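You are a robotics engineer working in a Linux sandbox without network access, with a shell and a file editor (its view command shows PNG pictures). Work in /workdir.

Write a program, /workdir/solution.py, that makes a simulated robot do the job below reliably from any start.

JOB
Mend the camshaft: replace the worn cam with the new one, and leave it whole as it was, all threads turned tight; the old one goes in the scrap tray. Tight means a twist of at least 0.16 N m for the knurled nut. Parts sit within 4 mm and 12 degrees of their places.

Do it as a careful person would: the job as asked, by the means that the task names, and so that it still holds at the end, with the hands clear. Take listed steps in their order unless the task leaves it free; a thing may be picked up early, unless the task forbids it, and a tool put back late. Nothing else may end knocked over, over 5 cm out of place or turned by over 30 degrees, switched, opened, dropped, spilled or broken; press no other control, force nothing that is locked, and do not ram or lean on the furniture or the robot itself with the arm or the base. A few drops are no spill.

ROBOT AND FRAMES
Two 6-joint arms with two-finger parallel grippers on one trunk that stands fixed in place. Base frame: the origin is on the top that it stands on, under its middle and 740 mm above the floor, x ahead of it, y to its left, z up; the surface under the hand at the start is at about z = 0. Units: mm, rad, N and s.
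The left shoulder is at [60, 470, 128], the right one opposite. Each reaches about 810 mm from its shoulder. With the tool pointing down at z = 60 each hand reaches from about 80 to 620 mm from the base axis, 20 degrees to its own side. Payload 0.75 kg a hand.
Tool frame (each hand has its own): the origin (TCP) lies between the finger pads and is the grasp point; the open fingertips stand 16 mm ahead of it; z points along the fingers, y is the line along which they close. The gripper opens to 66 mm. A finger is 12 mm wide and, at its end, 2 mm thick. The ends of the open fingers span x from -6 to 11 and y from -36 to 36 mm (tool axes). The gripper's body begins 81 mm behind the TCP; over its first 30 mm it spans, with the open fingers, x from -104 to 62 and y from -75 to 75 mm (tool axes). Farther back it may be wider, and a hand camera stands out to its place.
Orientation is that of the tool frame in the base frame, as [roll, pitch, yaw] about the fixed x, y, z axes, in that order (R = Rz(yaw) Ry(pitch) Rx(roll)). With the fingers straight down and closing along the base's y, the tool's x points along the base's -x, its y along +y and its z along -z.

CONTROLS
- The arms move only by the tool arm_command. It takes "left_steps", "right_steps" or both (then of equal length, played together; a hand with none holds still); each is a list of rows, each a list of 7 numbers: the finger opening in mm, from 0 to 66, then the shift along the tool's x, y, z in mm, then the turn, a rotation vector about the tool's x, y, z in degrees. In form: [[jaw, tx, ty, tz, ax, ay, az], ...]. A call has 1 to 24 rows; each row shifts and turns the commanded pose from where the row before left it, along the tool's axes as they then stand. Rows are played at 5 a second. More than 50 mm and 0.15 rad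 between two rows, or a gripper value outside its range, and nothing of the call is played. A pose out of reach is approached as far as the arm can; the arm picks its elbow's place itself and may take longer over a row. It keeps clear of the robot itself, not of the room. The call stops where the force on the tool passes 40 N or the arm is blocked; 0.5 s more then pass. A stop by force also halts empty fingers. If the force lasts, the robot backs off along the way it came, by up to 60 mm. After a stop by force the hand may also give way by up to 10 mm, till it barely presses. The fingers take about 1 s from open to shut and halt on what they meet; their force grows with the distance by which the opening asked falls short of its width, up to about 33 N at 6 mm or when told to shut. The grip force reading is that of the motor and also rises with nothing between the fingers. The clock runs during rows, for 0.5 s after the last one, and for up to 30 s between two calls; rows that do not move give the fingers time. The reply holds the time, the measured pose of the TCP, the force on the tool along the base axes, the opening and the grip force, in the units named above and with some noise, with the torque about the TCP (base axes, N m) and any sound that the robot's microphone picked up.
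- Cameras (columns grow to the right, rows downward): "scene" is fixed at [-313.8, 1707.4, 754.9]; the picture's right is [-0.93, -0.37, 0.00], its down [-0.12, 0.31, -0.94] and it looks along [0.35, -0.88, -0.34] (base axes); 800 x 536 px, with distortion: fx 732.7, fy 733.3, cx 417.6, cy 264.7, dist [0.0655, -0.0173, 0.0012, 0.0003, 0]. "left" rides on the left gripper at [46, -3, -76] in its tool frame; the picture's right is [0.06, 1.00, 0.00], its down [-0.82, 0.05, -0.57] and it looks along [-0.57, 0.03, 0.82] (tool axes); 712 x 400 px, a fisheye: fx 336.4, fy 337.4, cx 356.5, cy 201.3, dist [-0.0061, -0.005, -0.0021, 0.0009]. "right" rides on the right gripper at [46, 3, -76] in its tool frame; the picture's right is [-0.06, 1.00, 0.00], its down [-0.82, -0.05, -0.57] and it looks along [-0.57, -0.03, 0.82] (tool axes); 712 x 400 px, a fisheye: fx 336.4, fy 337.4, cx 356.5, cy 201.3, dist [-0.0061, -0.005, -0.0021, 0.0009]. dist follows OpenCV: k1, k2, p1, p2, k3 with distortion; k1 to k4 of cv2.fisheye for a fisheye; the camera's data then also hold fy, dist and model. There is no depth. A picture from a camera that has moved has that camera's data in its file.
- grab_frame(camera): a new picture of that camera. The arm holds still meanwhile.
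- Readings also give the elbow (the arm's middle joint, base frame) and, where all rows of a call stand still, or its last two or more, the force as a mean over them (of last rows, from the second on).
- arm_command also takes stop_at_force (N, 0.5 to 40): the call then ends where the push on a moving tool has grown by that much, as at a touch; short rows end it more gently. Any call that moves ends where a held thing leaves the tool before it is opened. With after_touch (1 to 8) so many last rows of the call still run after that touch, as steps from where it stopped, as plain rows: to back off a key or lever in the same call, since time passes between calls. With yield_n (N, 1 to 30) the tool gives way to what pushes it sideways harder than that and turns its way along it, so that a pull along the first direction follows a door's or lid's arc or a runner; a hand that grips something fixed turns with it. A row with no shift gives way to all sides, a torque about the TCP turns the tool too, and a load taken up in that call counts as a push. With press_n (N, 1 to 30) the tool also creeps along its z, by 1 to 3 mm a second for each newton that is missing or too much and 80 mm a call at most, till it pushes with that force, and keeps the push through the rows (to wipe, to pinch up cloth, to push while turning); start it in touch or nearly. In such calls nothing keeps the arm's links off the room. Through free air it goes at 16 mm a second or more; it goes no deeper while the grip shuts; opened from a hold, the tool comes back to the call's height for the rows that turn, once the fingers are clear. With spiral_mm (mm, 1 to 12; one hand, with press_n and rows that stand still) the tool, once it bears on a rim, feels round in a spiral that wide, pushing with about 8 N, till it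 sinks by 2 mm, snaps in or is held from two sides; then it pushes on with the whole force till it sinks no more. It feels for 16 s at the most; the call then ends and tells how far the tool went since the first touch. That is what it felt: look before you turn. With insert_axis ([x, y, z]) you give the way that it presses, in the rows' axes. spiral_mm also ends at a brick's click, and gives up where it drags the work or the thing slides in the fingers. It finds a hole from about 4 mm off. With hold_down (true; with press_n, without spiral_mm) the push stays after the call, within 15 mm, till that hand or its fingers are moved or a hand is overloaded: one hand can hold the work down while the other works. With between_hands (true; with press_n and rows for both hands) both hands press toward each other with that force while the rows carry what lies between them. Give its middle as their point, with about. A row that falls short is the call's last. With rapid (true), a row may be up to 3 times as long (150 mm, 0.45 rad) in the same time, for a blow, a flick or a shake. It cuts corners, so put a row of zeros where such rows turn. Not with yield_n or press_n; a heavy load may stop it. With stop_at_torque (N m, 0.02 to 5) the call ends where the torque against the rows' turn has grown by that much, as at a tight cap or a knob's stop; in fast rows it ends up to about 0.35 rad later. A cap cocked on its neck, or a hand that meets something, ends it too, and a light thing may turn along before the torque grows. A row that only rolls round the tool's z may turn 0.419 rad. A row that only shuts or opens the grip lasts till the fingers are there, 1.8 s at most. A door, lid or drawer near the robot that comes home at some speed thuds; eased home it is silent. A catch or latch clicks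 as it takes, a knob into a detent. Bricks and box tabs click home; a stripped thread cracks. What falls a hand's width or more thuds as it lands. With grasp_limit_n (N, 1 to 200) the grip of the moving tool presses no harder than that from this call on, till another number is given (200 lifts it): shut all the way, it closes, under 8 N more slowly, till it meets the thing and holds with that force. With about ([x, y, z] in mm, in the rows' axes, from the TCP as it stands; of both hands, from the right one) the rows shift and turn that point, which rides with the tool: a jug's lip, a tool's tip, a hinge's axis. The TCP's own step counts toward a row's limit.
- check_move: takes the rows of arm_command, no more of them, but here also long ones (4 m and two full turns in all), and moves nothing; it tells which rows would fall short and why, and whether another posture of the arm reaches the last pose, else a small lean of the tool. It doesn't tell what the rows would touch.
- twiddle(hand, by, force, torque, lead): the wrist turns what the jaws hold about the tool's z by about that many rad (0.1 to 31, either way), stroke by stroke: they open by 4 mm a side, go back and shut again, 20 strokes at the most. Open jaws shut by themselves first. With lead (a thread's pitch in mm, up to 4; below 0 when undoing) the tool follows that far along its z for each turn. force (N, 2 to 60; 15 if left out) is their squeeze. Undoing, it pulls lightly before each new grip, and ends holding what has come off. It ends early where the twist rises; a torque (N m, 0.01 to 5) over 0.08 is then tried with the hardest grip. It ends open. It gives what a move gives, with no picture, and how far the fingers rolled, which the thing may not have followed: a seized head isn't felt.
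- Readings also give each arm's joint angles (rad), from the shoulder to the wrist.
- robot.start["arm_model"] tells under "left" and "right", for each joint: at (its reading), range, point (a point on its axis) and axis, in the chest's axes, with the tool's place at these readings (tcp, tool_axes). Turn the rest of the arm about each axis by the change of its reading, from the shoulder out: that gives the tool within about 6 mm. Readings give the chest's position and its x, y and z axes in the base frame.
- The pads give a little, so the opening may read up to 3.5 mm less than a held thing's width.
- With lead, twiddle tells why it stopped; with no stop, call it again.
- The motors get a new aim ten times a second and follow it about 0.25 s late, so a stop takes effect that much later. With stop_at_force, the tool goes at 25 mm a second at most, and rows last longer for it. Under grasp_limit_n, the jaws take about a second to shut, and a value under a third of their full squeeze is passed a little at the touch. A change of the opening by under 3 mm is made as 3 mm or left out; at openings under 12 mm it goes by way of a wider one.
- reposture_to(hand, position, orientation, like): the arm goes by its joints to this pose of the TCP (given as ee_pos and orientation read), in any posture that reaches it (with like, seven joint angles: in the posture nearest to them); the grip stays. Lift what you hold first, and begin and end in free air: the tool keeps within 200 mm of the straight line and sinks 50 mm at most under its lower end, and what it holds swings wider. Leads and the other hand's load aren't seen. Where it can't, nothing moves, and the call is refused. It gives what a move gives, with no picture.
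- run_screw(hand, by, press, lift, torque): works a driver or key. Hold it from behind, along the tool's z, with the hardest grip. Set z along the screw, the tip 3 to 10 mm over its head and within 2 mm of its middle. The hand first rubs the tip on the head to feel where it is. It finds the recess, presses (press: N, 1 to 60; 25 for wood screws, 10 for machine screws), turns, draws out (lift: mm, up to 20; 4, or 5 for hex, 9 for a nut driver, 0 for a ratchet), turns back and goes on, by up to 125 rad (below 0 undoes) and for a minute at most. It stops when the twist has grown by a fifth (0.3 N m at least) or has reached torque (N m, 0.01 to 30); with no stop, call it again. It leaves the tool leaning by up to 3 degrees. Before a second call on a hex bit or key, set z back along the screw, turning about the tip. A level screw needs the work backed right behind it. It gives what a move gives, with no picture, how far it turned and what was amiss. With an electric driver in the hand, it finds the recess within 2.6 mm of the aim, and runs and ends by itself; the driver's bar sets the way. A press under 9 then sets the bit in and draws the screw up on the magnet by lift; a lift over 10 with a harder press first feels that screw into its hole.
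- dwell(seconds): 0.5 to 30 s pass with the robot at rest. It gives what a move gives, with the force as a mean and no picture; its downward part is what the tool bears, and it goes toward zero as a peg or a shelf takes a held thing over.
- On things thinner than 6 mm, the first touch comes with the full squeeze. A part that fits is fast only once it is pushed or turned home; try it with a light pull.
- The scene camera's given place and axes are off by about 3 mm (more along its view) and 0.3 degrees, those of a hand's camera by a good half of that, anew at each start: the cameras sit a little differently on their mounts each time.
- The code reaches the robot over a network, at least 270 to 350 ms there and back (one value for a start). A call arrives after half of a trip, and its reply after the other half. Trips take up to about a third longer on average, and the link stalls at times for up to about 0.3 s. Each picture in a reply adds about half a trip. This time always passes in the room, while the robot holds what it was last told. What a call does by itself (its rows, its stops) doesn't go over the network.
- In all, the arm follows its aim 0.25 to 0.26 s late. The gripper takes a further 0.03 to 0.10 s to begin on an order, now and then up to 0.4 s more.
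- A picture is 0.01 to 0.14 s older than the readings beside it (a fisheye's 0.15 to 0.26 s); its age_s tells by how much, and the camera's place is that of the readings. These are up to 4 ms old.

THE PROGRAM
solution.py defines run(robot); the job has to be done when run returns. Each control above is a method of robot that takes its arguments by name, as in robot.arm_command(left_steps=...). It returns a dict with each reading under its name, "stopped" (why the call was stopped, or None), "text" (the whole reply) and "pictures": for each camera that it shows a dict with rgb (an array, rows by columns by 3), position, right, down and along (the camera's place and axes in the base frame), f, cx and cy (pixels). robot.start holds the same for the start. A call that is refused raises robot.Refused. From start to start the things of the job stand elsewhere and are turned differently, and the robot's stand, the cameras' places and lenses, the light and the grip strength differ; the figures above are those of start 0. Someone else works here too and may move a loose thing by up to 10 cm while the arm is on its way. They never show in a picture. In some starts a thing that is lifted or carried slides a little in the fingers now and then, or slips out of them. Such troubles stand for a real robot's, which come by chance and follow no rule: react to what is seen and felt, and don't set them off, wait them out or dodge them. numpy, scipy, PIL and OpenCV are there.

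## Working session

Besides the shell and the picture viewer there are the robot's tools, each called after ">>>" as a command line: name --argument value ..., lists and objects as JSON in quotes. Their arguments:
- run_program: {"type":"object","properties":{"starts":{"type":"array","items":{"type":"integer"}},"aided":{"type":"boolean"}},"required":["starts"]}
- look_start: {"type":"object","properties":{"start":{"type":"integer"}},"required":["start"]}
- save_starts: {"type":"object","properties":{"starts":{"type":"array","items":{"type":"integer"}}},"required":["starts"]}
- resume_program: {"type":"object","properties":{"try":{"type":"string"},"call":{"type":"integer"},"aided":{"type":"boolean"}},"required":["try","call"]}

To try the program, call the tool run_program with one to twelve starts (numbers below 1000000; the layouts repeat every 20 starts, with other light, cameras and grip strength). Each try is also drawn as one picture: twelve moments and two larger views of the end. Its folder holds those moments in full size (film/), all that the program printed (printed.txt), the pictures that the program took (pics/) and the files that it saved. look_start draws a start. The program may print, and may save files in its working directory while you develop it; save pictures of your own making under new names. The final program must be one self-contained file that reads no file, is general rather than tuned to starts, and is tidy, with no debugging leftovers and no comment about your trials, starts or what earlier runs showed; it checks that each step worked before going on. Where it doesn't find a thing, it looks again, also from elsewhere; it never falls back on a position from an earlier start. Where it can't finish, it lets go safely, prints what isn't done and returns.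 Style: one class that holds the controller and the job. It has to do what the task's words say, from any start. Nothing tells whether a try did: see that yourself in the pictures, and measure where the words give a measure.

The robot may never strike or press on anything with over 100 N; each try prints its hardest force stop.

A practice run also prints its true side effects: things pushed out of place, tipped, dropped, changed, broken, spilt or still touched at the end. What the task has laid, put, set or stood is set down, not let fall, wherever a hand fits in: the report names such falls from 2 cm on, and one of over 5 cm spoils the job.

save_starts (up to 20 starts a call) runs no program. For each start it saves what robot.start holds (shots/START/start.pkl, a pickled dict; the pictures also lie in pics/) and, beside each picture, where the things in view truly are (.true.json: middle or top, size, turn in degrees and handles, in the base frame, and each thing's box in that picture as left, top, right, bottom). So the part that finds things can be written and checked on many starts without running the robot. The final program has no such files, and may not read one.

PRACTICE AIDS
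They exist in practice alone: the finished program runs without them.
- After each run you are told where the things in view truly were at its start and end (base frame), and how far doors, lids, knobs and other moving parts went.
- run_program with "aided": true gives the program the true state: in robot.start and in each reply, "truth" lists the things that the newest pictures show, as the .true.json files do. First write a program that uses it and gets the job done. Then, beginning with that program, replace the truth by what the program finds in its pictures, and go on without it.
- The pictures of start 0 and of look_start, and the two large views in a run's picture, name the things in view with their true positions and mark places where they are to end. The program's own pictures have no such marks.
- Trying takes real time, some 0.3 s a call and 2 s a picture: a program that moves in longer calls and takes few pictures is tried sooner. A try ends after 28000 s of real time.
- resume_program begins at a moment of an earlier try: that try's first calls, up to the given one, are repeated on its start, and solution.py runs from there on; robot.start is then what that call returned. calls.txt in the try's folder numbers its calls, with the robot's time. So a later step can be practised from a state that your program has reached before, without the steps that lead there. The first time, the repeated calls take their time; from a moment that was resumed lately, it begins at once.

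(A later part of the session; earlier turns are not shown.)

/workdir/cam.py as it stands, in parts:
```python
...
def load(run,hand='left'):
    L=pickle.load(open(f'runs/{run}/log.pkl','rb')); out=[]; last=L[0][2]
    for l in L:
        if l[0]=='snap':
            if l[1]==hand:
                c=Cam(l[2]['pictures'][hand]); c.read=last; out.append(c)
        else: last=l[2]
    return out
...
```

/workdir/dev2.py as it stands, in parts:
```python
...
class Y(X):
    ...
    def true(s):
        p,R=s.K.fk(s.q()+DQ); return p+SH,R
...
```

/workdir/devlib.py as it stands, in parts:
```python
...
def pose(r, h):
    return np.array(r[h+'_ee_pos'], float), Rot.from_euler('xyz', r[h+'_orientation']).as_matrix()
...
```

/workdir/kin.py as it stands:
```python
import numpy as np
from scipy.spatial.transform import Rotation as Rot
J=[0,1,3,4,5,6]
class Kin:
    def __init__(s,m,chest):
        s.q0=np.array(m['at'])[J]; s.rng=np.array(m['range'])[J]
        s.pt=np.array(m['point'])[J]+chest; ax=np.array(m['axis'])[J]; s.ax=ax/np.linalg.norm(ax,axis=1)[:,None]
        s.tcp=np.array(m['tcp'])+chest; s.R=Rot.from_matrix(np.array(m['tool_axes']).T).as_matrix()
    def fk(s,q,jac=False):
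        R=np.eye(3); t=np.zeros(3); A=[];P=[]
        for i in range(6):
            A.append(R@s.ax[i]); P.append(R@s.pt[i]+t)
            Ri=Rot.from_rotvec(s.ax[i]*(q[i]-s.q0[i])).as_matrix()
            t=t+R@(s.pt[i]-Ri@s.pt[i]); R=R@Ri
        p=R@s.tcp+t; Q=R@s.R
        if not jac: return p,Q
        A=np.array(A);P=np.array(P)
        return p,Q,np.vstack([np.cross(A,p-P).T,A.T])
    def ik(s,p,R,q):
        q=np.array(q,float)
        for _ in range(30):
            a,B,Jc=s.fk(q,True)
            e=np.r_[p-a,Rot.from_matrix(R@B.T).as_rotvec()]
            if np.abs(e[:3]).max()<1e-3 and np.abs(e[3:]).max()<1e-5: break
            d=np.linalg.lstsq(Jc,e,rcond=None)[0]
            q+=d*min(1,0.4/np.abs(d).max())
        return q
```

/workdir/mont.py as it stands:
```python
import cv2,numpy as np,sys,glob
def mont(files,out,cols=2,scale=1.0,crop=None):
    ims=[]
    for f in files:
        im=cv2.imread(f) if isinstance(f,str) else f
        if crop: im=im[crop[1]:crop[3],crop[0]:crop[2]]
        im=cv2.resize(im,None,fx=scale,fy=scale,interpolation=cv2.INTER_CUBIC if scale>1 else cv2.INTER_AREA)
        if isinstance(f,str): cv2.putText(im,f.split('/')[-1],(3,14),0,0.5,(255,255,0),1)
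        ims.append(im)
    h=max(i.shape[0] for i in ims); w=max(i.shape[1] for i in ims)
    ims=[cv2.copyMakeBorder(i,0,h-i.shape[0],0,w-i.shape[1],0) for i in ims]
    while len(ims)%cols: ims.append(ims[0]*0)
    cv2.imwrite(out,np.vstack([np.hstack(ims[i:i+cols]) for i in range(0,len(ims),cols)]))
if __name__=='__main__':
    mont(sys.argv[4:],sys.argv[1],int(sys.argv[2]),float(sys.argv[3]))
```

```bash
cd /workdir; cat ba1.py; ls shots/0/pics; cat shots/0/pics/*scene.true.json | python3 -c "
import json,sys
d=json.load(sys.stdin)
for t in (d if isinstance(d,list) else d.get('things',d)): print(t)
"; ls runs/003_start0/pics | head -80; ls v
```

```text
from cam import *
from scipy.optimize import least_squares
from scipy import ndimage as ni
from mont import mont
np.set_printoptions(precision=2,suppress=True,linewidth=200)
C=load('003_start0')[:26]; S=np.array([245,90,0.])
def samp(im,uv): return ni.map_coordinates(im,[uv[...,1],uv[...,0]],order=1,mode='nearest')
for c in C:
    f=c.rgb.astype(np.float32); c.lum=f.mean(2); c.mn=f.min(2); c.sat=(f.max(2)-c.mn)/(f.max(2)+5)
    c.p0=c.p.copy(); c.R0=c.R.copy()
def setpose(c,x):
    c.R=Rot.from_rotvec(np.radians(x[3:])).as_matrix()@c.R0; c.p=c.p0+x[:3]
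def search(c,P,T,img,sign,rng,kind='edge',minv=5):
    uv=c.proj(P); t=c.proj(P+T*0.1)-uv; t/=np.linalg.norm(t,axis=1)[:,None]; n=np.c_[t[:,1],-t[:,0]]
    s=np.arange(-rng-2,rng+2.01,0.5)
    pr=np.mean([samp(img,uv[:,None]+n[:,None]*s[None,:,None]+k*t[:,None]) for k in (-1,0,1)],0)
    g=sign*(ni.gaussian_filter1d(pr,1.5,axis=1,order=1)*2 if kind=='edge' else ni.gaussian_filter1d(pr,1.5,axis=1,order=2)*4)
    g=g[:,3:-3]; s=s[3:-3]; k=g[:,1:-1].argmax(1)+1; i=np.arange(len(k))
    a,b,d=g[i,k-1],g[i,k],g[i,k+1]; off=s[k]+0.5*np.clip(0.5*(a-d)/(a-2*b+d-1e-9),-1,1)
    m=uv+n*off[:,None]
    ok=(b>minv)&(m[:,0]>3)&(m[:,0]<708)&(m[:,1]>2)&(m[:,1]<397)
    return m,n,ok
def hidden(c,P,top=173,r=27):
    d=c.p-P; zs=np.linspace(60,top,24); ok=np.zeros(len(P),bool)
    for z in zs:
        t=(z-P[:,2])/d[:,2]; X=P+d*t[:,None]; ok|=(t>0)&(t<1)&(np.hypot(*(X-S)[:,:2].T)<r)
    return ok
def ring(r,z,c=(0,0),n=72):
    P=circ(r,z,c,n); d=P-[c[0],c[1],z]; return P+S,np.c_[-d[:,1],d[:,0],d[:,2]]/r
def seg(a,b,n):
    a=np.array(a,float);b=np.array(b,float); return np.linspace(a,b,n)+S,np.tile((b-a)/np.linalg.norm(b-a),(n,1))
def spokes(z):
    o=[seg([24*np.cos(a),24*np.sin(a),z],[34*np.cos(a),34*np.sin(a),z],6) for a in np.radians(np.arange(0,360,60))]
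    return np.vstack([x[0] for x in o]),np.vstack([x[1] for x in o])
if __name__=='__main__':
  ims=[]
  for i,c in enumerate(C):
    # coarse: white mask + brass mask overlap
    f=c.rgb.astype(float); white=ni.gaussian_filter(((c.sat<0.13)&(c.mn>150)).astype(float),2)
    hsv=cv2.cvtColor(c.rgb,cv2.COLOR_RGB2HSV); brass=ni.gaussian_filter(((hsv[...,0]<22)&(hsv[...,0]>12)&(hsv[...,1]>130)&(hsv[...,2]>50)).astype(float),2)
    Pi=ring(53,50)[0]; Po=ring(60,50)[0]; v=~hidden(c,Pi)
    Ni=ring(15,173)[0]; No=ring(19.5,173)[0]
    best=(-1e9,)
    ui,uo,ni_,no=c.proj(Pi[v]),c.proj(Po[v]),c.proj(Ni),c.proj(No)
    def sc(m,a,b,d):
        A=a+d;B=b+d; ok=(A[:,1]>0)&(B[:,1]>0); return ((samp(m,A)-samp(m,B))*ok).sum()
    G=[np.array([a,b]) for a in range(-40,41,2) for b in range(-40,41,2)]
    d1=max(G,key=lambda d:sc(white,ui,uo,d)); d2=max(G,key=lambda d:sc(brass,ni_,no,d))
    t1=c.proj(S+[0,0,50])+d1; t2=c.proj(S+[0,0,173])+d2
    side=c.p[2]<235
    def r0(x):
        setpose(c,x); return np.r_[c.proj(S+[0,0,50])-t1,(c.proj(S+[0,0,173])-t2)*(0 if side else 1),x[:3]/6,x[3:]/3]
    x=least_squares(r0,np.zeros(6)).x
    for rng in (8,5,3,2):
        setpose(c,x); M=[]
        P,T=ring(56,50,n=120); v=~hidden(c,P); P,T=P[v],T[v]
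        m,n,ok=search(c,P,T,c.mn,1,rng); ok&=samp(c.mn,m+n*3)>130; ok&=samp(c.mn,m-n*4)>60; M.append((P[ok],m[ok],n[ok],1))
        P,T=spokes(50); v=~hidden(c,P,r=24); P,T=P[v],T[v]
        m,n,ok=search(c,P,T,c.mn,1,rng,'line'); ok&=(samp(c.mn,m+n*3)>110)&(samp(c.mn,m-n*3)>110); M.append((P[ok],m[ok],n[ok],1))
        def r1(x):
            setpose(c,x); return np.concatenate([((c.proj(P)-m)*n).sum(1)*w for P,m,n,w in M]+[(c.proj(S+[0,0,173])-t2)*(0 if side else 1),x[:3]/6,x[3:]/3])
        o=least_squares(r1,x,loss='soft_l1',f_scale=0.5); x=o.x
    setpose(c,x); c.x=x
    print(i,x,[len(m[0]) for m in M],np.median(abs(o.fun)))
  pickle.dump([c.x for c in C],open('x1.pkl','wb'))
  def ortho(c,z,w=110,s=2.5):
    g=np.arange(-w,w,1/s); X,Y=np.meshgrid(g,-g); uv=c.proj(np.dstack([X,Y,X*0+z])+S).astype('float32')
    im=cv2.remap(c.rgb[...,::-1],uv[...,0],uv[...,1],cv2.INTER_CUBIC)
    for k in range(-100,101,20):
        for l in range(-100,101,20): cv2.circle(im,(int((k+w)*s),int((l+w)*s)),1,(0,0,255),-1)
    return im
  mont([ortho(C[0],5),ortho(C[18],5),ortho(C[9],5),ortho(C[0],50),ortho(C[18],50),ortho(C[9],50)],'v/a.jpg',3)
000_left.json
000_left.png
000_left.true.json
000_right.json
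000_right.png
000_right.true.json
000_scene.json
000_scene.png
000_scene.true.json
{'name': 'blue cam', 'centre': [241.0, 90.0, 65.0], 'size': [46.0, 54.0, 11.0], 'yaw': -90.0, 'tilt': 0, 'foot_top_z': [60.0, 71.0], 'box': [438, 290, 460, 299]}
{'name': 'cam spacer', 'centre': [245.0, 90.0, 76.0], 'size': [32.0, 32.0, 10.0], 'yaw': -90.0, 'tilt': 0, 'foot_top_z': [71.0, 81.0], 'box': [442, 291, 454, 294]}
{'name': 'white cam', 'centre': [247.0, 93.0, 86.0], 'size': [46.0, 54.0, 11.0], 'yaw': 150.0, 'tilt': 0, 'foot_top_z': [81.0, 92.0], 'box': [436, 282, 457, 292]}
{'name': 'cam spacer', 'centre': [245.0, 90.0, 97.0], 'size': [32.0, 32.0, 10.0], 'yaw': -90.0, 'tilt': 0, 'foot_top_z': [92.0, 102.0], 'box': [442, 283, 454, 286]}
{'name': 'new cam', 'centre': [215.0, -130.0, 6.0], 'size': [46.0, 54.0, 11.0], 'yaw': 144.0, 'tilt': 0, 'foot_top_z': [0.0, 11.0], 'box': [483, 283, 493, 292]}
{'name': 'green cam', 'centre': [243.0, 93.0, 128.0], 'size': [46.0, 54.0, 11.0], 'yaw': -150.0, 'tilt': 0, 'foot_top_z': [122.0, 133.0], 'box': [438, 266, 457, 277]}
{'name': 'cam spacer', 'centre': [245.0, 90.0, 138.0], 'size': [32.0, 32.0, 10.0], 'yaw': -90.0, 'tilt': 0, 'foot_top_z': [133.0, 143.0], 'box': [442, 267, 455, 270]}
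{'name': 'yellow cam', 'centre': [243.0, 87.0, 149.0], 'size': [46.0, 54.0, 11.0], 'yaw': -30.0, 'tilt': 0, 'foot_top_z': [143.0, 154.0], 'box': [439, 257, 459, 268]}
{'name': 'knurled nut', 'centre': [245.0, 90.0, 165.0], 'size': [34.0, 34.0, 17.0], 'yaw': -90.0, 'tilt': 0, 'foot_top_z': [156.0, 173.0], 'box': [441, 251, 455, 261]}
{'name': 'worn cam', 'centre': [247.0, 87.0, 107.0], 'size': [46.0, 54.0, 11.0], 'yaw': 30.0, 'tilt': 0, 'foot_top_z': [101.0, 112.0], 'box': [438, 275, 457, 284]}
{'name': 'scrap tray', 'top': [415.0, -130.0, 4.0], 'size': [118.0, 98.0], 'yaw': -110.0}
{'name': 'cam switch housing', 'centre': [257.0, 90.0, 85.0], 'size': [170.0, 160.0, 171.0], 'yaw': -90.0, 'tilt': 0, 'foot_top_z': [0.0, 171.0], 'box': [404, 252, 461, 332]}
{'name': 'timing chart', 'centre': [410.0, 460.0, 133.0], 'size': [420.0, 193.0, 265.0], 'yaw': -108.0, 'tilt': 0, 'foot_top_z': [0.0, 265.0], 'box': [210, 228, 415, 427]}
000_left.json
000_left.png
000_right.json
000_right.png
000_scene.json
000_scene.png
002_left.json
002_left.png
004_left.json
004_left.png
007_left.json
007_left.png
009_left.json
009_left.png
012_left.json
012_left.png
014_left.json
014_left.png
017_left.json
017_left.png
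019_left.json
019_left.png
022_left.json
022_left.png
024_left.json
024_left.png
027_left.json
027_left.png
029_left.json
029_left.png
032_left.json
032_left.png
034_left.json
034_left.png
037_left.json
037_left.png
039_left.json
039_left.png
041_left.json
041_left.png
044_left.json
044_left.png
047_left.json
047_left.png
049_left.json
049_left.png
051_left.json
051_left.png
054_left.json
054_left.png
056_left.json
056_left.png
058_left.json
058_left.png
061_left.json
061_left.png
063_left.json
063_left.png
154_left.json
154_left.png
157_left.json
157_left.png
160_left.json
160_left.png
164_left.json
164_left.png
167_right.json
167_right.png
170_right.json
170_right.png
a.jpg
b.jpg
sc0.jpg
sc1.jpg
```

View /workdir/start0/pics/000_scene.png

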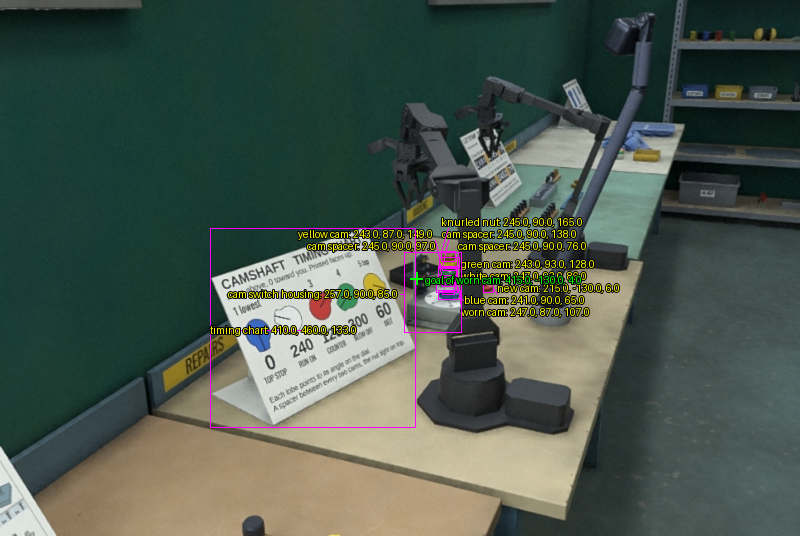

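View /workdir/start0/pics/000_left.png

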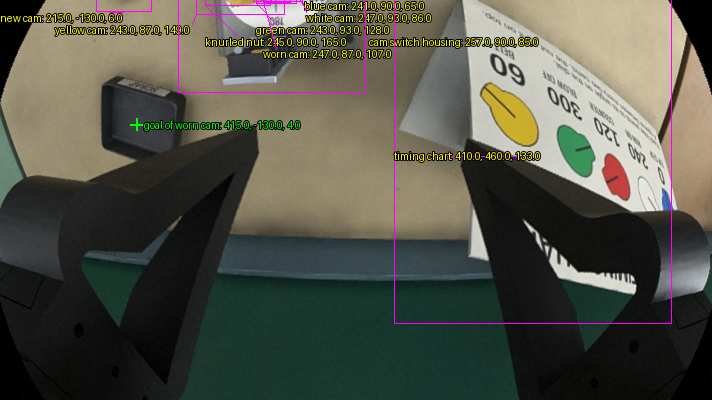

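```bash
cd /workdir; df -h . | tail -1; cat > lay.py <<'E'
import json,glob,pickle,numpy as np,cv2
from mont import mont
L={}
for s in range(20):
    T={}
    for f in glob.glob(f'shots/{s}/pics/*.true.json'):
        d=json.load(open(f)); d=d if isinstance(d,list) else d.get('things',d)
        for t in d: T[t['name']]=t
    L[s]=T
pickle.dump(L,open('layouts.pkl','wb'))
ims=[]
for s,T in L.items():
    im=np.full((260,400,3),235,np.uint8); k=0.33
    P=lambda x,y:(int(200-y*k),int(215-x*k))
    for y in (470,-470):
        cv2.circle(im,P(60,y),int(100*k),(90,90,90),-1); cv2.circle(im,P(60,y),int(565*k),(170,170,170),1)
    cv2.circle(im,P(0,0),int(42*k),(90,90,90),-1)
    for n,col in (('timing chart',(200,100,0)),('cam switch housing',(0,120,0)),('scrap tray',(0,0,0)),('new cam',(0,0,255))):
        if n not in T: print(s,'no',n); continue
        t=T[n]; c=np.array(t.get('centre',t.get('top'))[:2]); a=np.radians(t['yaw']); R=np.array([[np.cos(a),-np.sin(a)],[np.sin(a),np.cos(a)]])
        pts=[P(*(c+R@(np.array(t['size'][:2])*d/2))) for d in ([1,1],[1,-1],[-1,-1],[-1,1])]
        cv2.polylines(im,[np.array(pts)],True,col,1)
    st=pickle.load(open(f'shots/{s}/start.pkl','rb'))
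    for h in ('left','right'): cv2.drawMarker(im,P(*st[h+'_ee_pos'][:2]),(255,0,255),0,8)
    cv2.putText(im,str(s),(4,16),0,0.6,(0,0,0),1); cv2.rectangle(im,(0,0),(399,259),(0,0,0),1); ims.append(im)
mont(ims,'v/a.png',4)
st=pickle.load(open('shots/0/start.pkl','rb')); print(st['arm_model']); print({k:v for k,v in st['pictures']['left'].items() if k!='rgb'}); print(st.keys())
E
python3 lay.py
```

```text
/dev/vda        252G  1.6G   80G   2% /
11 no timing chart
13 no timing chart
17 no timing chart
{'left': {'at': [0.87232, 0.15917, 0.0, 1.0376, -0.00035, 1.96018, 0.86795], 'range': [[-3.05433, 3.05433], [-1.81514, 1.22173], [0.0, 0.0], [0.03491, 3.10669], [-3.05433, 3.05433], [-1.8326, 2.19911], [-3.05433, 3.05433]], 'point': [[60.0, 470.0, -48.0], [60.0, 470.0, 0.0], [60.0, 470.0, 0.0], [128.4, 388.5, 286.8], [248.1, 246.0, 359.8], [308.0, 174.7, 396.4], [307.0, 175.9, 291.6]], 'axis': [[0.0, 0.0, -1.0], [0.7658, 0.6431, 0.0], [0.0, 0.0, 0.0], [0.7658, 0.6431, 0.0], [-0.5986, 0.7129, -0.3652], [0.7657, 0.6431, 0.0003], [0.0097, -0.012, 0.9999]], 'slides': [False, False, False, False, False, False, False], 'tcp': [306.1, 177.1, 196.6], 'tool_axes': [[-1.0, 0.0034, 0.009], [0.0035, 0.9999, 0.012], [-0.0089, 0.012, -0.9999]]}, 'right': {'at': [-0.0014, -0.33283, 0.0, 1.58546, 0.00227, 1.90206, 0.00227], 'range': [[-3.05433, 3.05433], [-1.81514, 1.22173], [0.0, 0.0], [0.03491, 3.10669], [-3.05433, 3.05433], [-1.8326, 2.19911], [-3.05433, 3.05433]], 'point': [[60.0, -470.0, -48.0], [60.0, -470.0, 0.0], [60.0, -470.0, 0.0], [18.2, -469.9, 303.0], [208.2, -470.2, 365.6], [303.2, -470.3, 396.9], [301.8, -470.1, 292.2]], 'axis': [[0.0, 0.0, 1.0], [0.0014, 1.0, 0.0], [0.0, 0.0, 0.0], [0.0014, 1.0, 0.0], [0.9498, -0.0013, 0.3129], [0.0007, 1.0, 0.0021], [-0.0131, 0.0021, -0.9999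]], 'slides': [False, False, False, False, False, False, False], 'tcp': [300.6, -469.9, 197.2], 'tool_axes': [[-0.9999, 0.0037, 0.0123], [0.0037, 1.0, 0.0021], [-0.0123, 0.0021, -0.9999]]}}
{'position': array([260. , 173.7, 402. ]), 'right': array([-0.0563,  0.9983,  0.012 ]), 'down': array([0.8227, 0.0397, 0.5671]), 'along': array([ 0.5656,  0.0418, -0.8235]), 'f': 336.4, 'cx': 356.5, 'cy': 201.3, 'fy': 337.4, 'dist': array([-0.0061, -0.005 , -0.0021,  0.0009]), 'model': 'fisheye', 'age_s': 0.223}
dict_keys(['stopped', 'text', 'time', 'left_ee_pos', 'left_orientation', 'left_contact_force', 'left_torque', 'left_width', 'left_finger_force', 'left_joint angles', 'left_elbow', 'right_ee_pos', 'right_orientation', 'right_contact_force', 'right_torque', 'right_width', 'right_finger_force', 'right_joint angles', 'right_elbow', 'chest position', 'chest axes', 'pictures', 'arm_model'])
```

View /workdir/v/a.png

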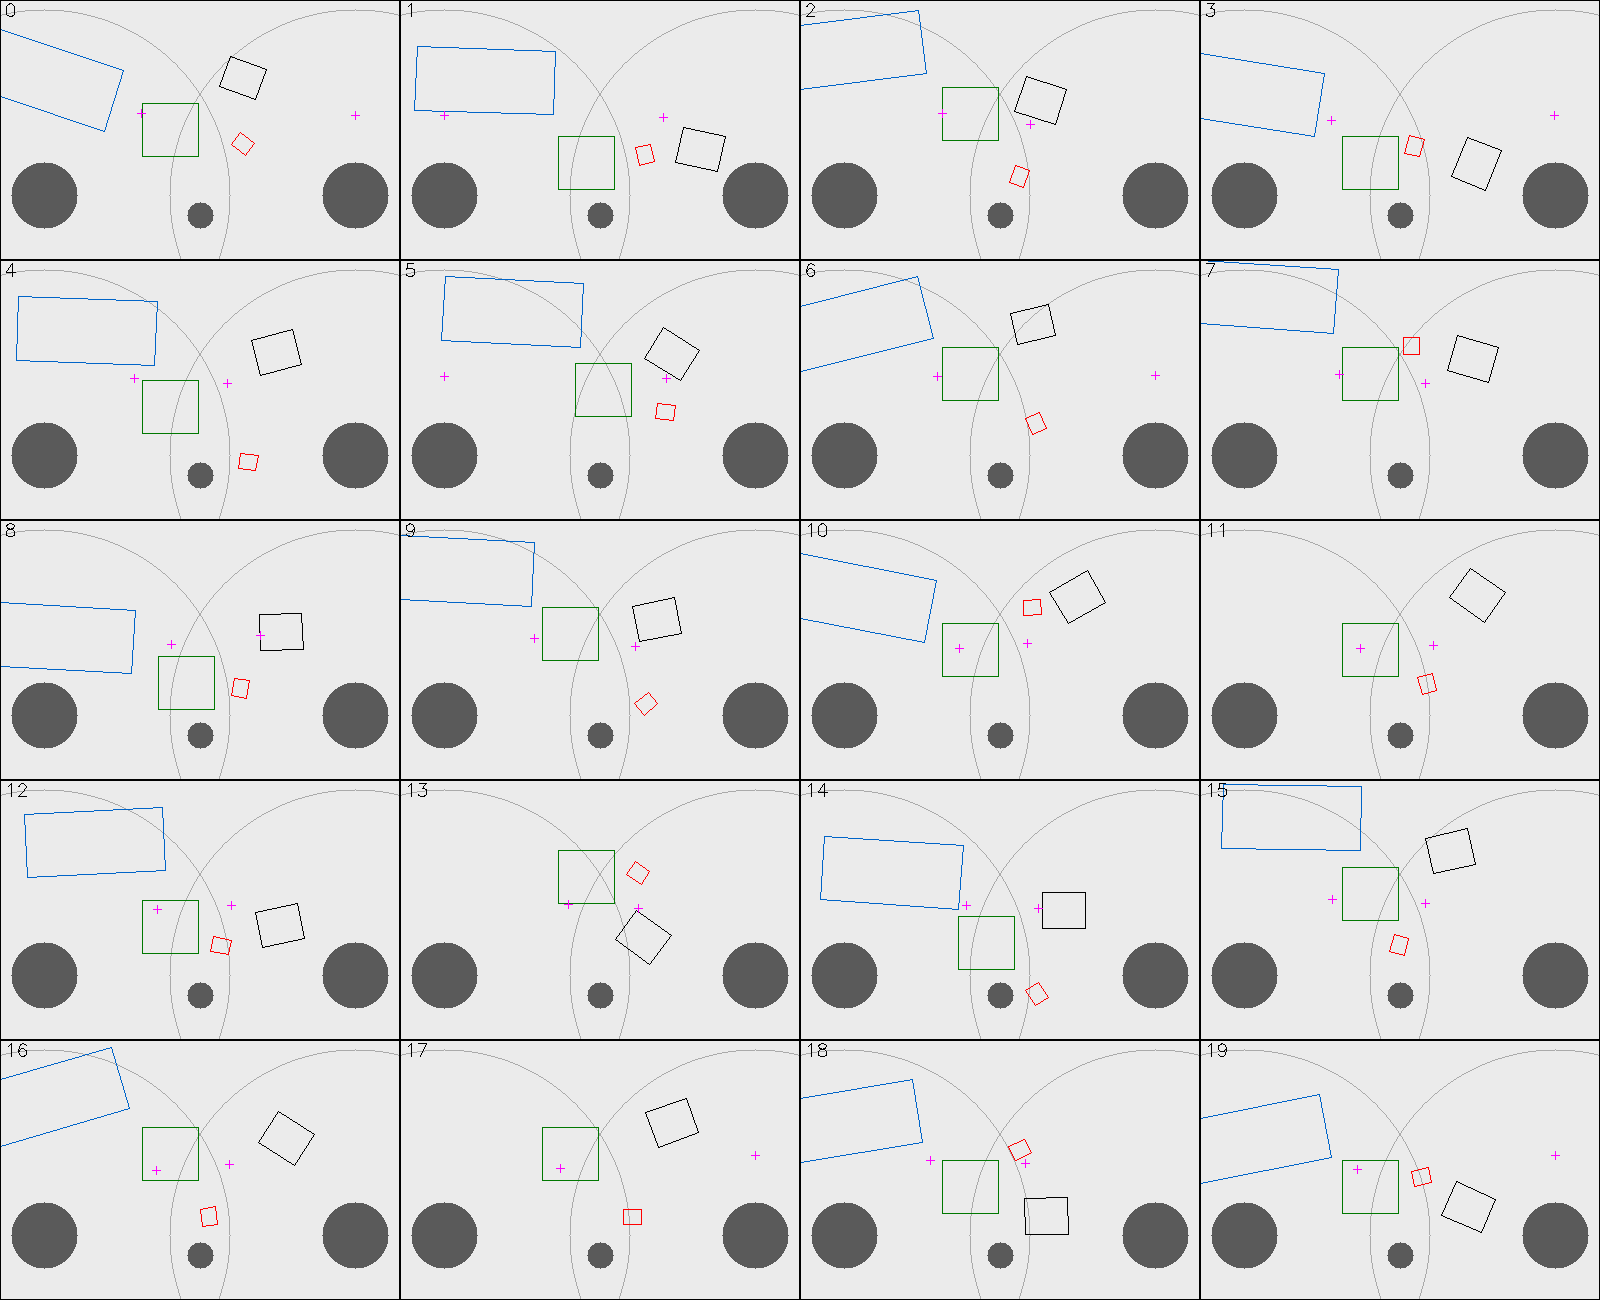

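```bash
cd /workdir; cat > t.py <<'E'
import pickle,numpy as np
from kin import *; from devlib import pose
np.set_printoptions(precision=1,suppress=True,linewidth=200)
L=pickle.load(open('runs/004_start0/log.pkl','rb'))
K=Kin(pickle.load(open('shots/0/start.pkl','rb'))['arm_model']['left'],np.array([0,0,128.]))
pc=None
for l in L:
    if l[0]!='go': print(l[0]); continue
    r=l[2]; q=K.ik(*pose(r,'left'),np.array(r['left_joint angles'])[J]); c=K.ik(l[1][1],l[1][2],q)
    if pc is not None: print('%5.1f'%r['time'],'dcmd',' '.join('%6.1f'%v for v in (c-pc)*1e3),'| dq',' '.join('%6.1f'%v for v in (q-pq)*1e3),'| lag',' '.join('%5.1f'%v for v in (c-q)*1e3))
    pc,pq=c,q
E
python3 t.py | head -90; ls runs/004_start0; head -20 runs/004_start0/calls.txt
```

```text
calls.txt
film
film.png
pics
printed.txt
solution.py
1 2.1 s arm_command
2 3.7 s arm_command
3 5.2 s dwell
4 6.5 s dwell
5 8.3 s dwell
6 10.2 s dwell
7 13.0 s dwell
8 17.9 s dwell
9 26.7 s dwell
10 28.2 s arm_command
11 29.6 s arm_command
12 31.0 s arm_command
13 32.5 s arm_command
14 33.9 s arm_command
15 35.3 s arm_command
16 36.8 s arm_command
17 38.2 s arm_command
18 39.7 s arm_command
19 41.1 s arm_command
20 42.5 s arm_commandTraceback (most recent call last):
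  File "/workdir/t.py", line 4, in <module>
    L=pickle.load(open('runs/004_start0/log.pkl','rb'))
                  ~~~~^^^^^^^^^^^^^^^^^^^^^^^^^^^^^^^^
FileNotFoundError: [Errno 2] No such file or directory: 'runs/004_start0/log.pkl'
```

```bash
cd /workdir; mkdir -p old; mv ba1.py ba2.py dev2.py devlib.py kin.py cam.py x1.pkl x2.pkl old/; cat > core.py <<'E'
from types import SimpleNamespace as Record

import cv2
import numpy as np
from scipy import ndimage
from scipy.optimize import least_squares
from scipy.spatial.transform import Rotation

OPEN = 66.0
TIP = 16.0


# ---------------------------------------------------------------- geometry

def rigid(shift=(0, 0, 0), turn=(0, 0, 0)):
    """The 4x4 pose with this shift and rotation vector."""
    pose = np.eye(4)
    pose[:3, :3] = cv2.Rodrigues(np.array(turn, float))[0]
    pose[:3, 3] = shift
    return pose


def framed(origin, axes):
    """The 4x4 pose with this origin and these three axes."""
    return rigid(origin, Rotation.from_matrix(np.transpose(axes)).as_rotvec())


def upright(x, y, z=0.0, yaw=0.0):
    return rigid((x, y, z), (0, 0, yaw))


def invert(pose):
    back = np.eye(4)
    back[:3, :3] = pose[:3, :3].T
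    back[:3, 3] = -pose[:3, 3] @ pose[:3, :3]
    return back


def between(first, second):
    """The shift and rotation vector that lead from one pose to another, in the axes of the first."""
    step = invert(first) @ second
    return np.r_[step[:3, 3], Rotation.from_matrix(step[:3, :3]).as_rotvec()]


def carry(pose, points):
    return np.asarray(points, float) @ pose[:3, :3].T + pose[:3, 3]


def wrap(angle):
    return (angle + np.pi) % (2 * np.pi) - np.pi


def heading(pose):
    return np.arctan2(pose[1, 0], pose[0, 0])


def pointing_down(point, yaw):
    """The tool at this point, fingers straight down, its camera looking toward the given direction."""
    return upright(*point, yaw) @ np.diag([-1.0, 1, -1, 1])


def forward(arm, joints, jacobian=False):
    """The tool's pose, by the arm's own model, at these joint angles."""
    pose, lines = np.eye(4), []
    for axis, point, angle in zip(arm.axes, arm.points, joints - arm.rest):
        lines.append((pose[:3, :3] @ axis, carry(pose, point)))
        step = rigid(turn=axis * angle)
        step[:3, 3] = point - step[:3, :3] @ point
        pose = pose @ step
    pose = pose @ arm.tool
    if not jacobian:
        return pose
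    axes, points = np.array(lines).transpose(1, 0, 2)
    return pose, np.c_[np.cross(axes, pose[:3, 3] - points), axes].T


def inverse(arm, goal, joints):
    """The joint angles near the given ones that put the tool at the goal, or None."""
    joints = np.array(joints, float)
    for _ in range(40):
        pose, jacobian = forward(arm, joints, True)
        miss = (between(pose, goal).reshape(2, 3) @ pose[:3, :3].T).ravel()
        if np.abs(miss[:3]).max() < 0.01 and np.abs(miss[3:]).max() < 1e-4:
            return joints
        step = np.linalg.lstsq(jacobian, miss, rcond=None)[0]
        joints += step * min(1.0, 0.4 / np.abs(step).max())
    return None
E
cat > harness.py <<'E'
import pickle, numpy as np, time
class Logged:
    """records every call and reply"""
    def __init__(s, robot):
        s.robot=robot; s.Refused=robot.Refused; s.start=robot.start; s.log=[('start',{},robot.start)]
    def __getattr__(s,name):
        def call(**kw):
            r=getattr(s.robot,name)(**kw); s.log.append((name,kw,r)); return r
        return call
    def save(s):
        import cv2
        out=[]
        for n,k,r in s.log:
            r=dict(r); r['pictures']={c:dict(p,rgb=cv2.imencode('.png',p['rgb'])[1]) for c,p in r.get('pictures',{}).items()}; out.append((n,k,r))
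        pickle.dump(out,open('log.pkl','wb'))
def load(run):
    import cv2
    L=pickle.load(open(f'/workdir/runs/{run}/log.pkl','rb'))
    for n,k,r in L:
        for p in r.get('pictures',{}).values(): p['rgb']=cv2.imdecode(p['rgb'],1)
    return L
E
cat > solution.py <<'E'
exec(open('/workdir/core.py').read()); exec(open('/workdir/harness.py').read())
np.set_printoptions(precision=1,suppress=True,linewidth=200)
def run(robot):
    r=Logged(robot); m=r.start['arm_model']['left']; J=[0,1,3,4,5,6]; chest=np.array([0,0,128.])
    ax=np.array(m['axis'])[J]
    arm=Record(axes=ax/np.linalg.norm(ax,axis=1)[:,None],points=np.array(m['point'])[J]+chest,rest=np.array(m['at'])[J],tool=framed(m['tcp']+chest,m['tool_axes']))
    def meas(x): return inverse(arm,rigid(x['left_ee_pos'],Rotation.from_euler('xyz',x['left_orientation']).as_rotvec()),np.array(x['left_joint angles'])[J])
    x=r.reposture_to(hand='left',position=r.start['left_ee_pos'],orientation=r.start['left_orientation'])
    st=Record(c=meas(r.start),q=meas(x),out=[])
    def play(path,tag,hold=0):
        P=[forward(arm,c) for c in [st.c]+list(path)]
        rows=[]
        for a,b in zip(P,P[1:]):
            v=between(a,b); rows.append([66.,*map(float,v[:3]),*map(float,np.degrees(v[3:]))])
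        rows+=[[66,0,0,0,0,0,0]]*hold
        for i in range(0,len(rows),24): x=r.arm_command(left_steps=rows[i:i+24])
        q=meas(x); st.out.append((tag,path[-1],q)); st.c=path[-1]; st.q=q
    def go(c,n,tag='go',hold=0):
        t=np.linspace(0,1,n+1)[1:]; t=t*t*(3-2*t); play([st.c+(c-st.c)*k for k in t],tag,hold)
    a=np.radians(-75)
    q0=inverse(arm,pointing_down([60+400*np.cos(a),470+400*np.sin(a),325],0),st.q); go(q0,24)
    q0=inverse(arm,pointing_down([60+510*np.cos(a),470+510*np.sin(a),222],0),st.q); go(q0,14)
    w=np.array([0.4,1,1,1,1,1])*1e-3
    for d in (1,-1):
        for i in range(20): play([st.c+d*2.5*w],'stair')
    for k in (30,15,8,4):
        for d in (1,1,-1,-1):
            lag=st.c-st.q
            go(st.c+d*k*w*(1),3,'step%d'%k)
    for rep in range(3):
      for n in (2,4,7):
        go(q0-60*w*[1,-1,1,1,1,1],3,'back'); go(q0,n,'app%d'%n)
    for rep in range(4):
        go(q0+np.random.randn(6)*40*w,3,'back')
        play([q0+w*[1,-1,1,1,1,1]*k*np.array([1.5,1.5,1,1,1,1]) for k in (24,-20,16,-13,10,-8,6,-4,0)],'dither')
    pickle.dump(st.out,open('out.pkl','wb')); r.save()
E
```

```text
(no output)
```

>>> run_program --starts '[21,42,63]' --aided true

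```text
start 21: the program ran to its end; ended at 120 s after 85 calls; force stops 0; side effects: none; picture: runs/008_start21/film.png
truly, at the start (base frame, mm): blue cam middle [141.0, 40.0, 65.0], turned -90.0 degrees; white cam middle [147.0, 44.0, 86.0], turned 150.0 degrees; new cam middle [182.0, -136.0, 6.0], turned -77.0 degrees; green cam middle [143.0, 44.0, 128.0], turned -150.0 degrees; cam spacer middle [145.0, 40.0, 138.0], turned -90.0 degrees; yellow cam middle [143.0, 37.0, 149.0], turned -30.0 degrees; knurled nut middle [145.0, 40.0, 165.0], turned -90.0 degrees; worn cam middle [147.0, 37.0, 107.0], turned 30.0 degrees; scrap tray top [199.0, -305.0, 4.0], turned -102.0 degrees; cam switch housing middle [157.0, 40.0, 85.0], turned -90.0 degrees; scrap tray middle [199.0, -305.0, 18.0], turned -102.0 degrees; timing chart middle [407.0, 348.0, 133.0], turned -92.0 degrees
truly, at the end (base frame, mm): blue cam middle [141.0, 40.0, 65.0], turned -90.0 degrees; white cam middle [147.0, 44.0, 86.0], turned 150.0 degrees; new cam middle [182.0, -136.0, 6.0], turned -77.0 degrees; green cam middle [143.0, 44.0, 128.0], turned -150.0 degrees; cam spacer middle [145.0, 40.0, 138.0], turned -90.0 degrees; yellow cam middle [143.0, 37.0, 149.0], turned -30.0 degrees; knurled nut middle [145.0, 40.0, 165.0], turned -90.0 degrees; worn cam middle [147.0, 37.0, 107.0], turned 30.0 degrees; scrap tray top [199.0, -305.0, 4.0], turned -102.0 degrees; cam switch housing middle [157.0, 40.0, 85.0], turned -90.0 degrees; scrap tray middle [199.0, -305.0, 18.0], turned -102.0 degrees; timing chart middle [407.0, 348.0, 133.0], turned -92.0 degrees

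start 42: the program crashed; ended at 105 s after 79 calls; force stops 1, the hardest at 40 N; side effects: none; picture: runs/008_start42/film.png
truly, at the start (base frame, mm): blue cam middle [291.0, 90.0, 65.0], turned -90.0 degrees; cam spacer middle [295.0, 90.0, 76.0], turned -90.0 degrees; white cam middle [297.0, 93.0, 86.0], turned 150.0 degrees; cam spacer middle [295.0, 90.0, 97.0], turned -90.0 degrees; new cam middle [116.0, -59.0, 6.0], turned 70.0 degrees; cam spacer middle [295.0, 90.0, 117.0], turned -90.0 degrees; green cam middle [293.0, 93.0, 128.0], turned -150.0 degrees; cam spacer middle [295.0, 90.0, 138.0], turned -90.0 degrees; yellow cam middle [293.0, 87.0, 149.0], turned -30.0 degrees; knurled nut middle [295.0, 90.0, 165.0], turned -90.0 degrees; worn cam middle [297.0, 87.0, 107.0], turned 30.0 degrees; scrap tray top [347.0, -124.0, 4.0], turned -108.0 degrees; cam switch housing middle [307.0, 90.0, 85.0], turned -90.0 degrees; scrap tray middle [347.0, -124.0, 18.0], turned -108.0 degrees
truly, at the end (base frame, mm): blue cam middle [291.0, 90.0, 65.0], turned -90.0 degrees; cam spacer middle [295.0, 90.0, 76.0], turned -90.0 degrees; white cam middle [297.0, 93.0, 86.0], turned 150.0 degrees; cam spacer middle [295.0, 90.0, 97.0], turned -90.0 degrees; new cam middle [116.0, -59.0, 6.0], turned 70.0 degrees; cam spacer middle [295.0, 90.0, 117.0], turned -90.0 degrees; green cam middle [293.0, 93.0, 128.0], turned -150.0 degrees; cam spacer middle [295.0, 90.0, 138.0], turned -90.0 degrees; yellow cam middle [293.0, 87.0, 149.0], turned -30.0 degrees; knurled nut middle [295.0, 90.0, 165.0], turned -90.0 degrees; worn cam middle [297.0, 87.0, 107.0], turned 30.0 degrees; scrap tray top [347.0, -124.0, 4.0], turned -108.0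 degrees; cam switch housing middle [307.0, 90.0, 85.0], turned -90.0 degrees; scrap tray middle [347.0, -124.0, 18.0], turned -108.0 degrees
Traceback (most recent call last):
  File "solution.py", line 35, in run
    play([q0+w*[1,-1,1,1,1,1]*k*np.array([1.5,1.5,1,1,1,1]) for k in (24,-20,16,-13,10,-8,6,-4,0)],'dither')
    ~~~~^^^^^^^^^^^^^^^^^^^^^^^^^^^^^^^^^^^^^^^^^^^^^^^^^^^^^^^^^^^^^^^^^^^^^^^^^^^^^^^^^^^^^^^^^^^^^^^^^^^^
  File "solution.py", line 16, in play
    for i in range(0,len(rows),24): x=r.arm_command(left_steps=rows[i:i+24])
                                      ~~~~~~~~~~~~~^^^^^^^^^^^^^^^^^^^^^^^^^
  File "<string>", line 8, in call
Refused: row 1 steps farther than a row can; nothing moved

start 63: the program ran to its end; ended at 125 s after 85 calls; force stops 0; side effects: none; picture: runs/008_start63/film.png
truly, at the start (base frame, mm): blue cam middle [141.0, 90.0, 65.0], turned -90.0 degrees; white cam middle [147.0, 93.0, 86.0], turned 150.0 degrees; new cam middle [208.0, -44.0, 6.0], turned -105.0 degrees; green cam middle [143.0, 93.0, 128.0], turned -150.0 degrees; yellow cam middle [143.0, 87.0, 149.0], turned -30.0 degrees; knurled nut middle [145.0, 90.0, 165.0], turned -90.0 degrees; worn cam middle [147.0, 87.0, 107.0], turned 30.0 degrees; scrap tray top [155.0, -231.0, 4.0], turned -22.0 degrees; cam switch housing middle [157.0, 90.0, 85.0], turned -90.0 degrees; timing chart middle [365.0, 450.0, 133.0], turned -99.0 degrees; scrap tray middle [155.0, -231.0, 18.0], turned -22.0 degrees
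truly, at the end (base frame, mm): blue cam middle [141.0, 90.0, 65.0], turned -90.0 degrees; white cam middle [147.0, 93.0, 86.0], turned 150.0 degrees; new cam middle [208.0, -44.0, 6.0], turned -105.0 degrees; green cam middle [143.0, 93.0, 128.0], turned -150.0 degrees; yellow cam middle [143.0, 87.0, 149.0], turned -30.0 degrees; knurled nut middle [145.0, 90.0, 165.0], turned -90.0 degrees; worn cam middle [147.0, 87.0, 107.0], turned 30.0 degrees; scrap tray top [155.0, -231.0, 4.0], turned -22.0 degrees; cam switch housing middle [157.0, 90.0, 85.0], turned -90.0 degrees; scrap tray middle [155.0, -231.0, 18.0], turned -22.0 degrees
```

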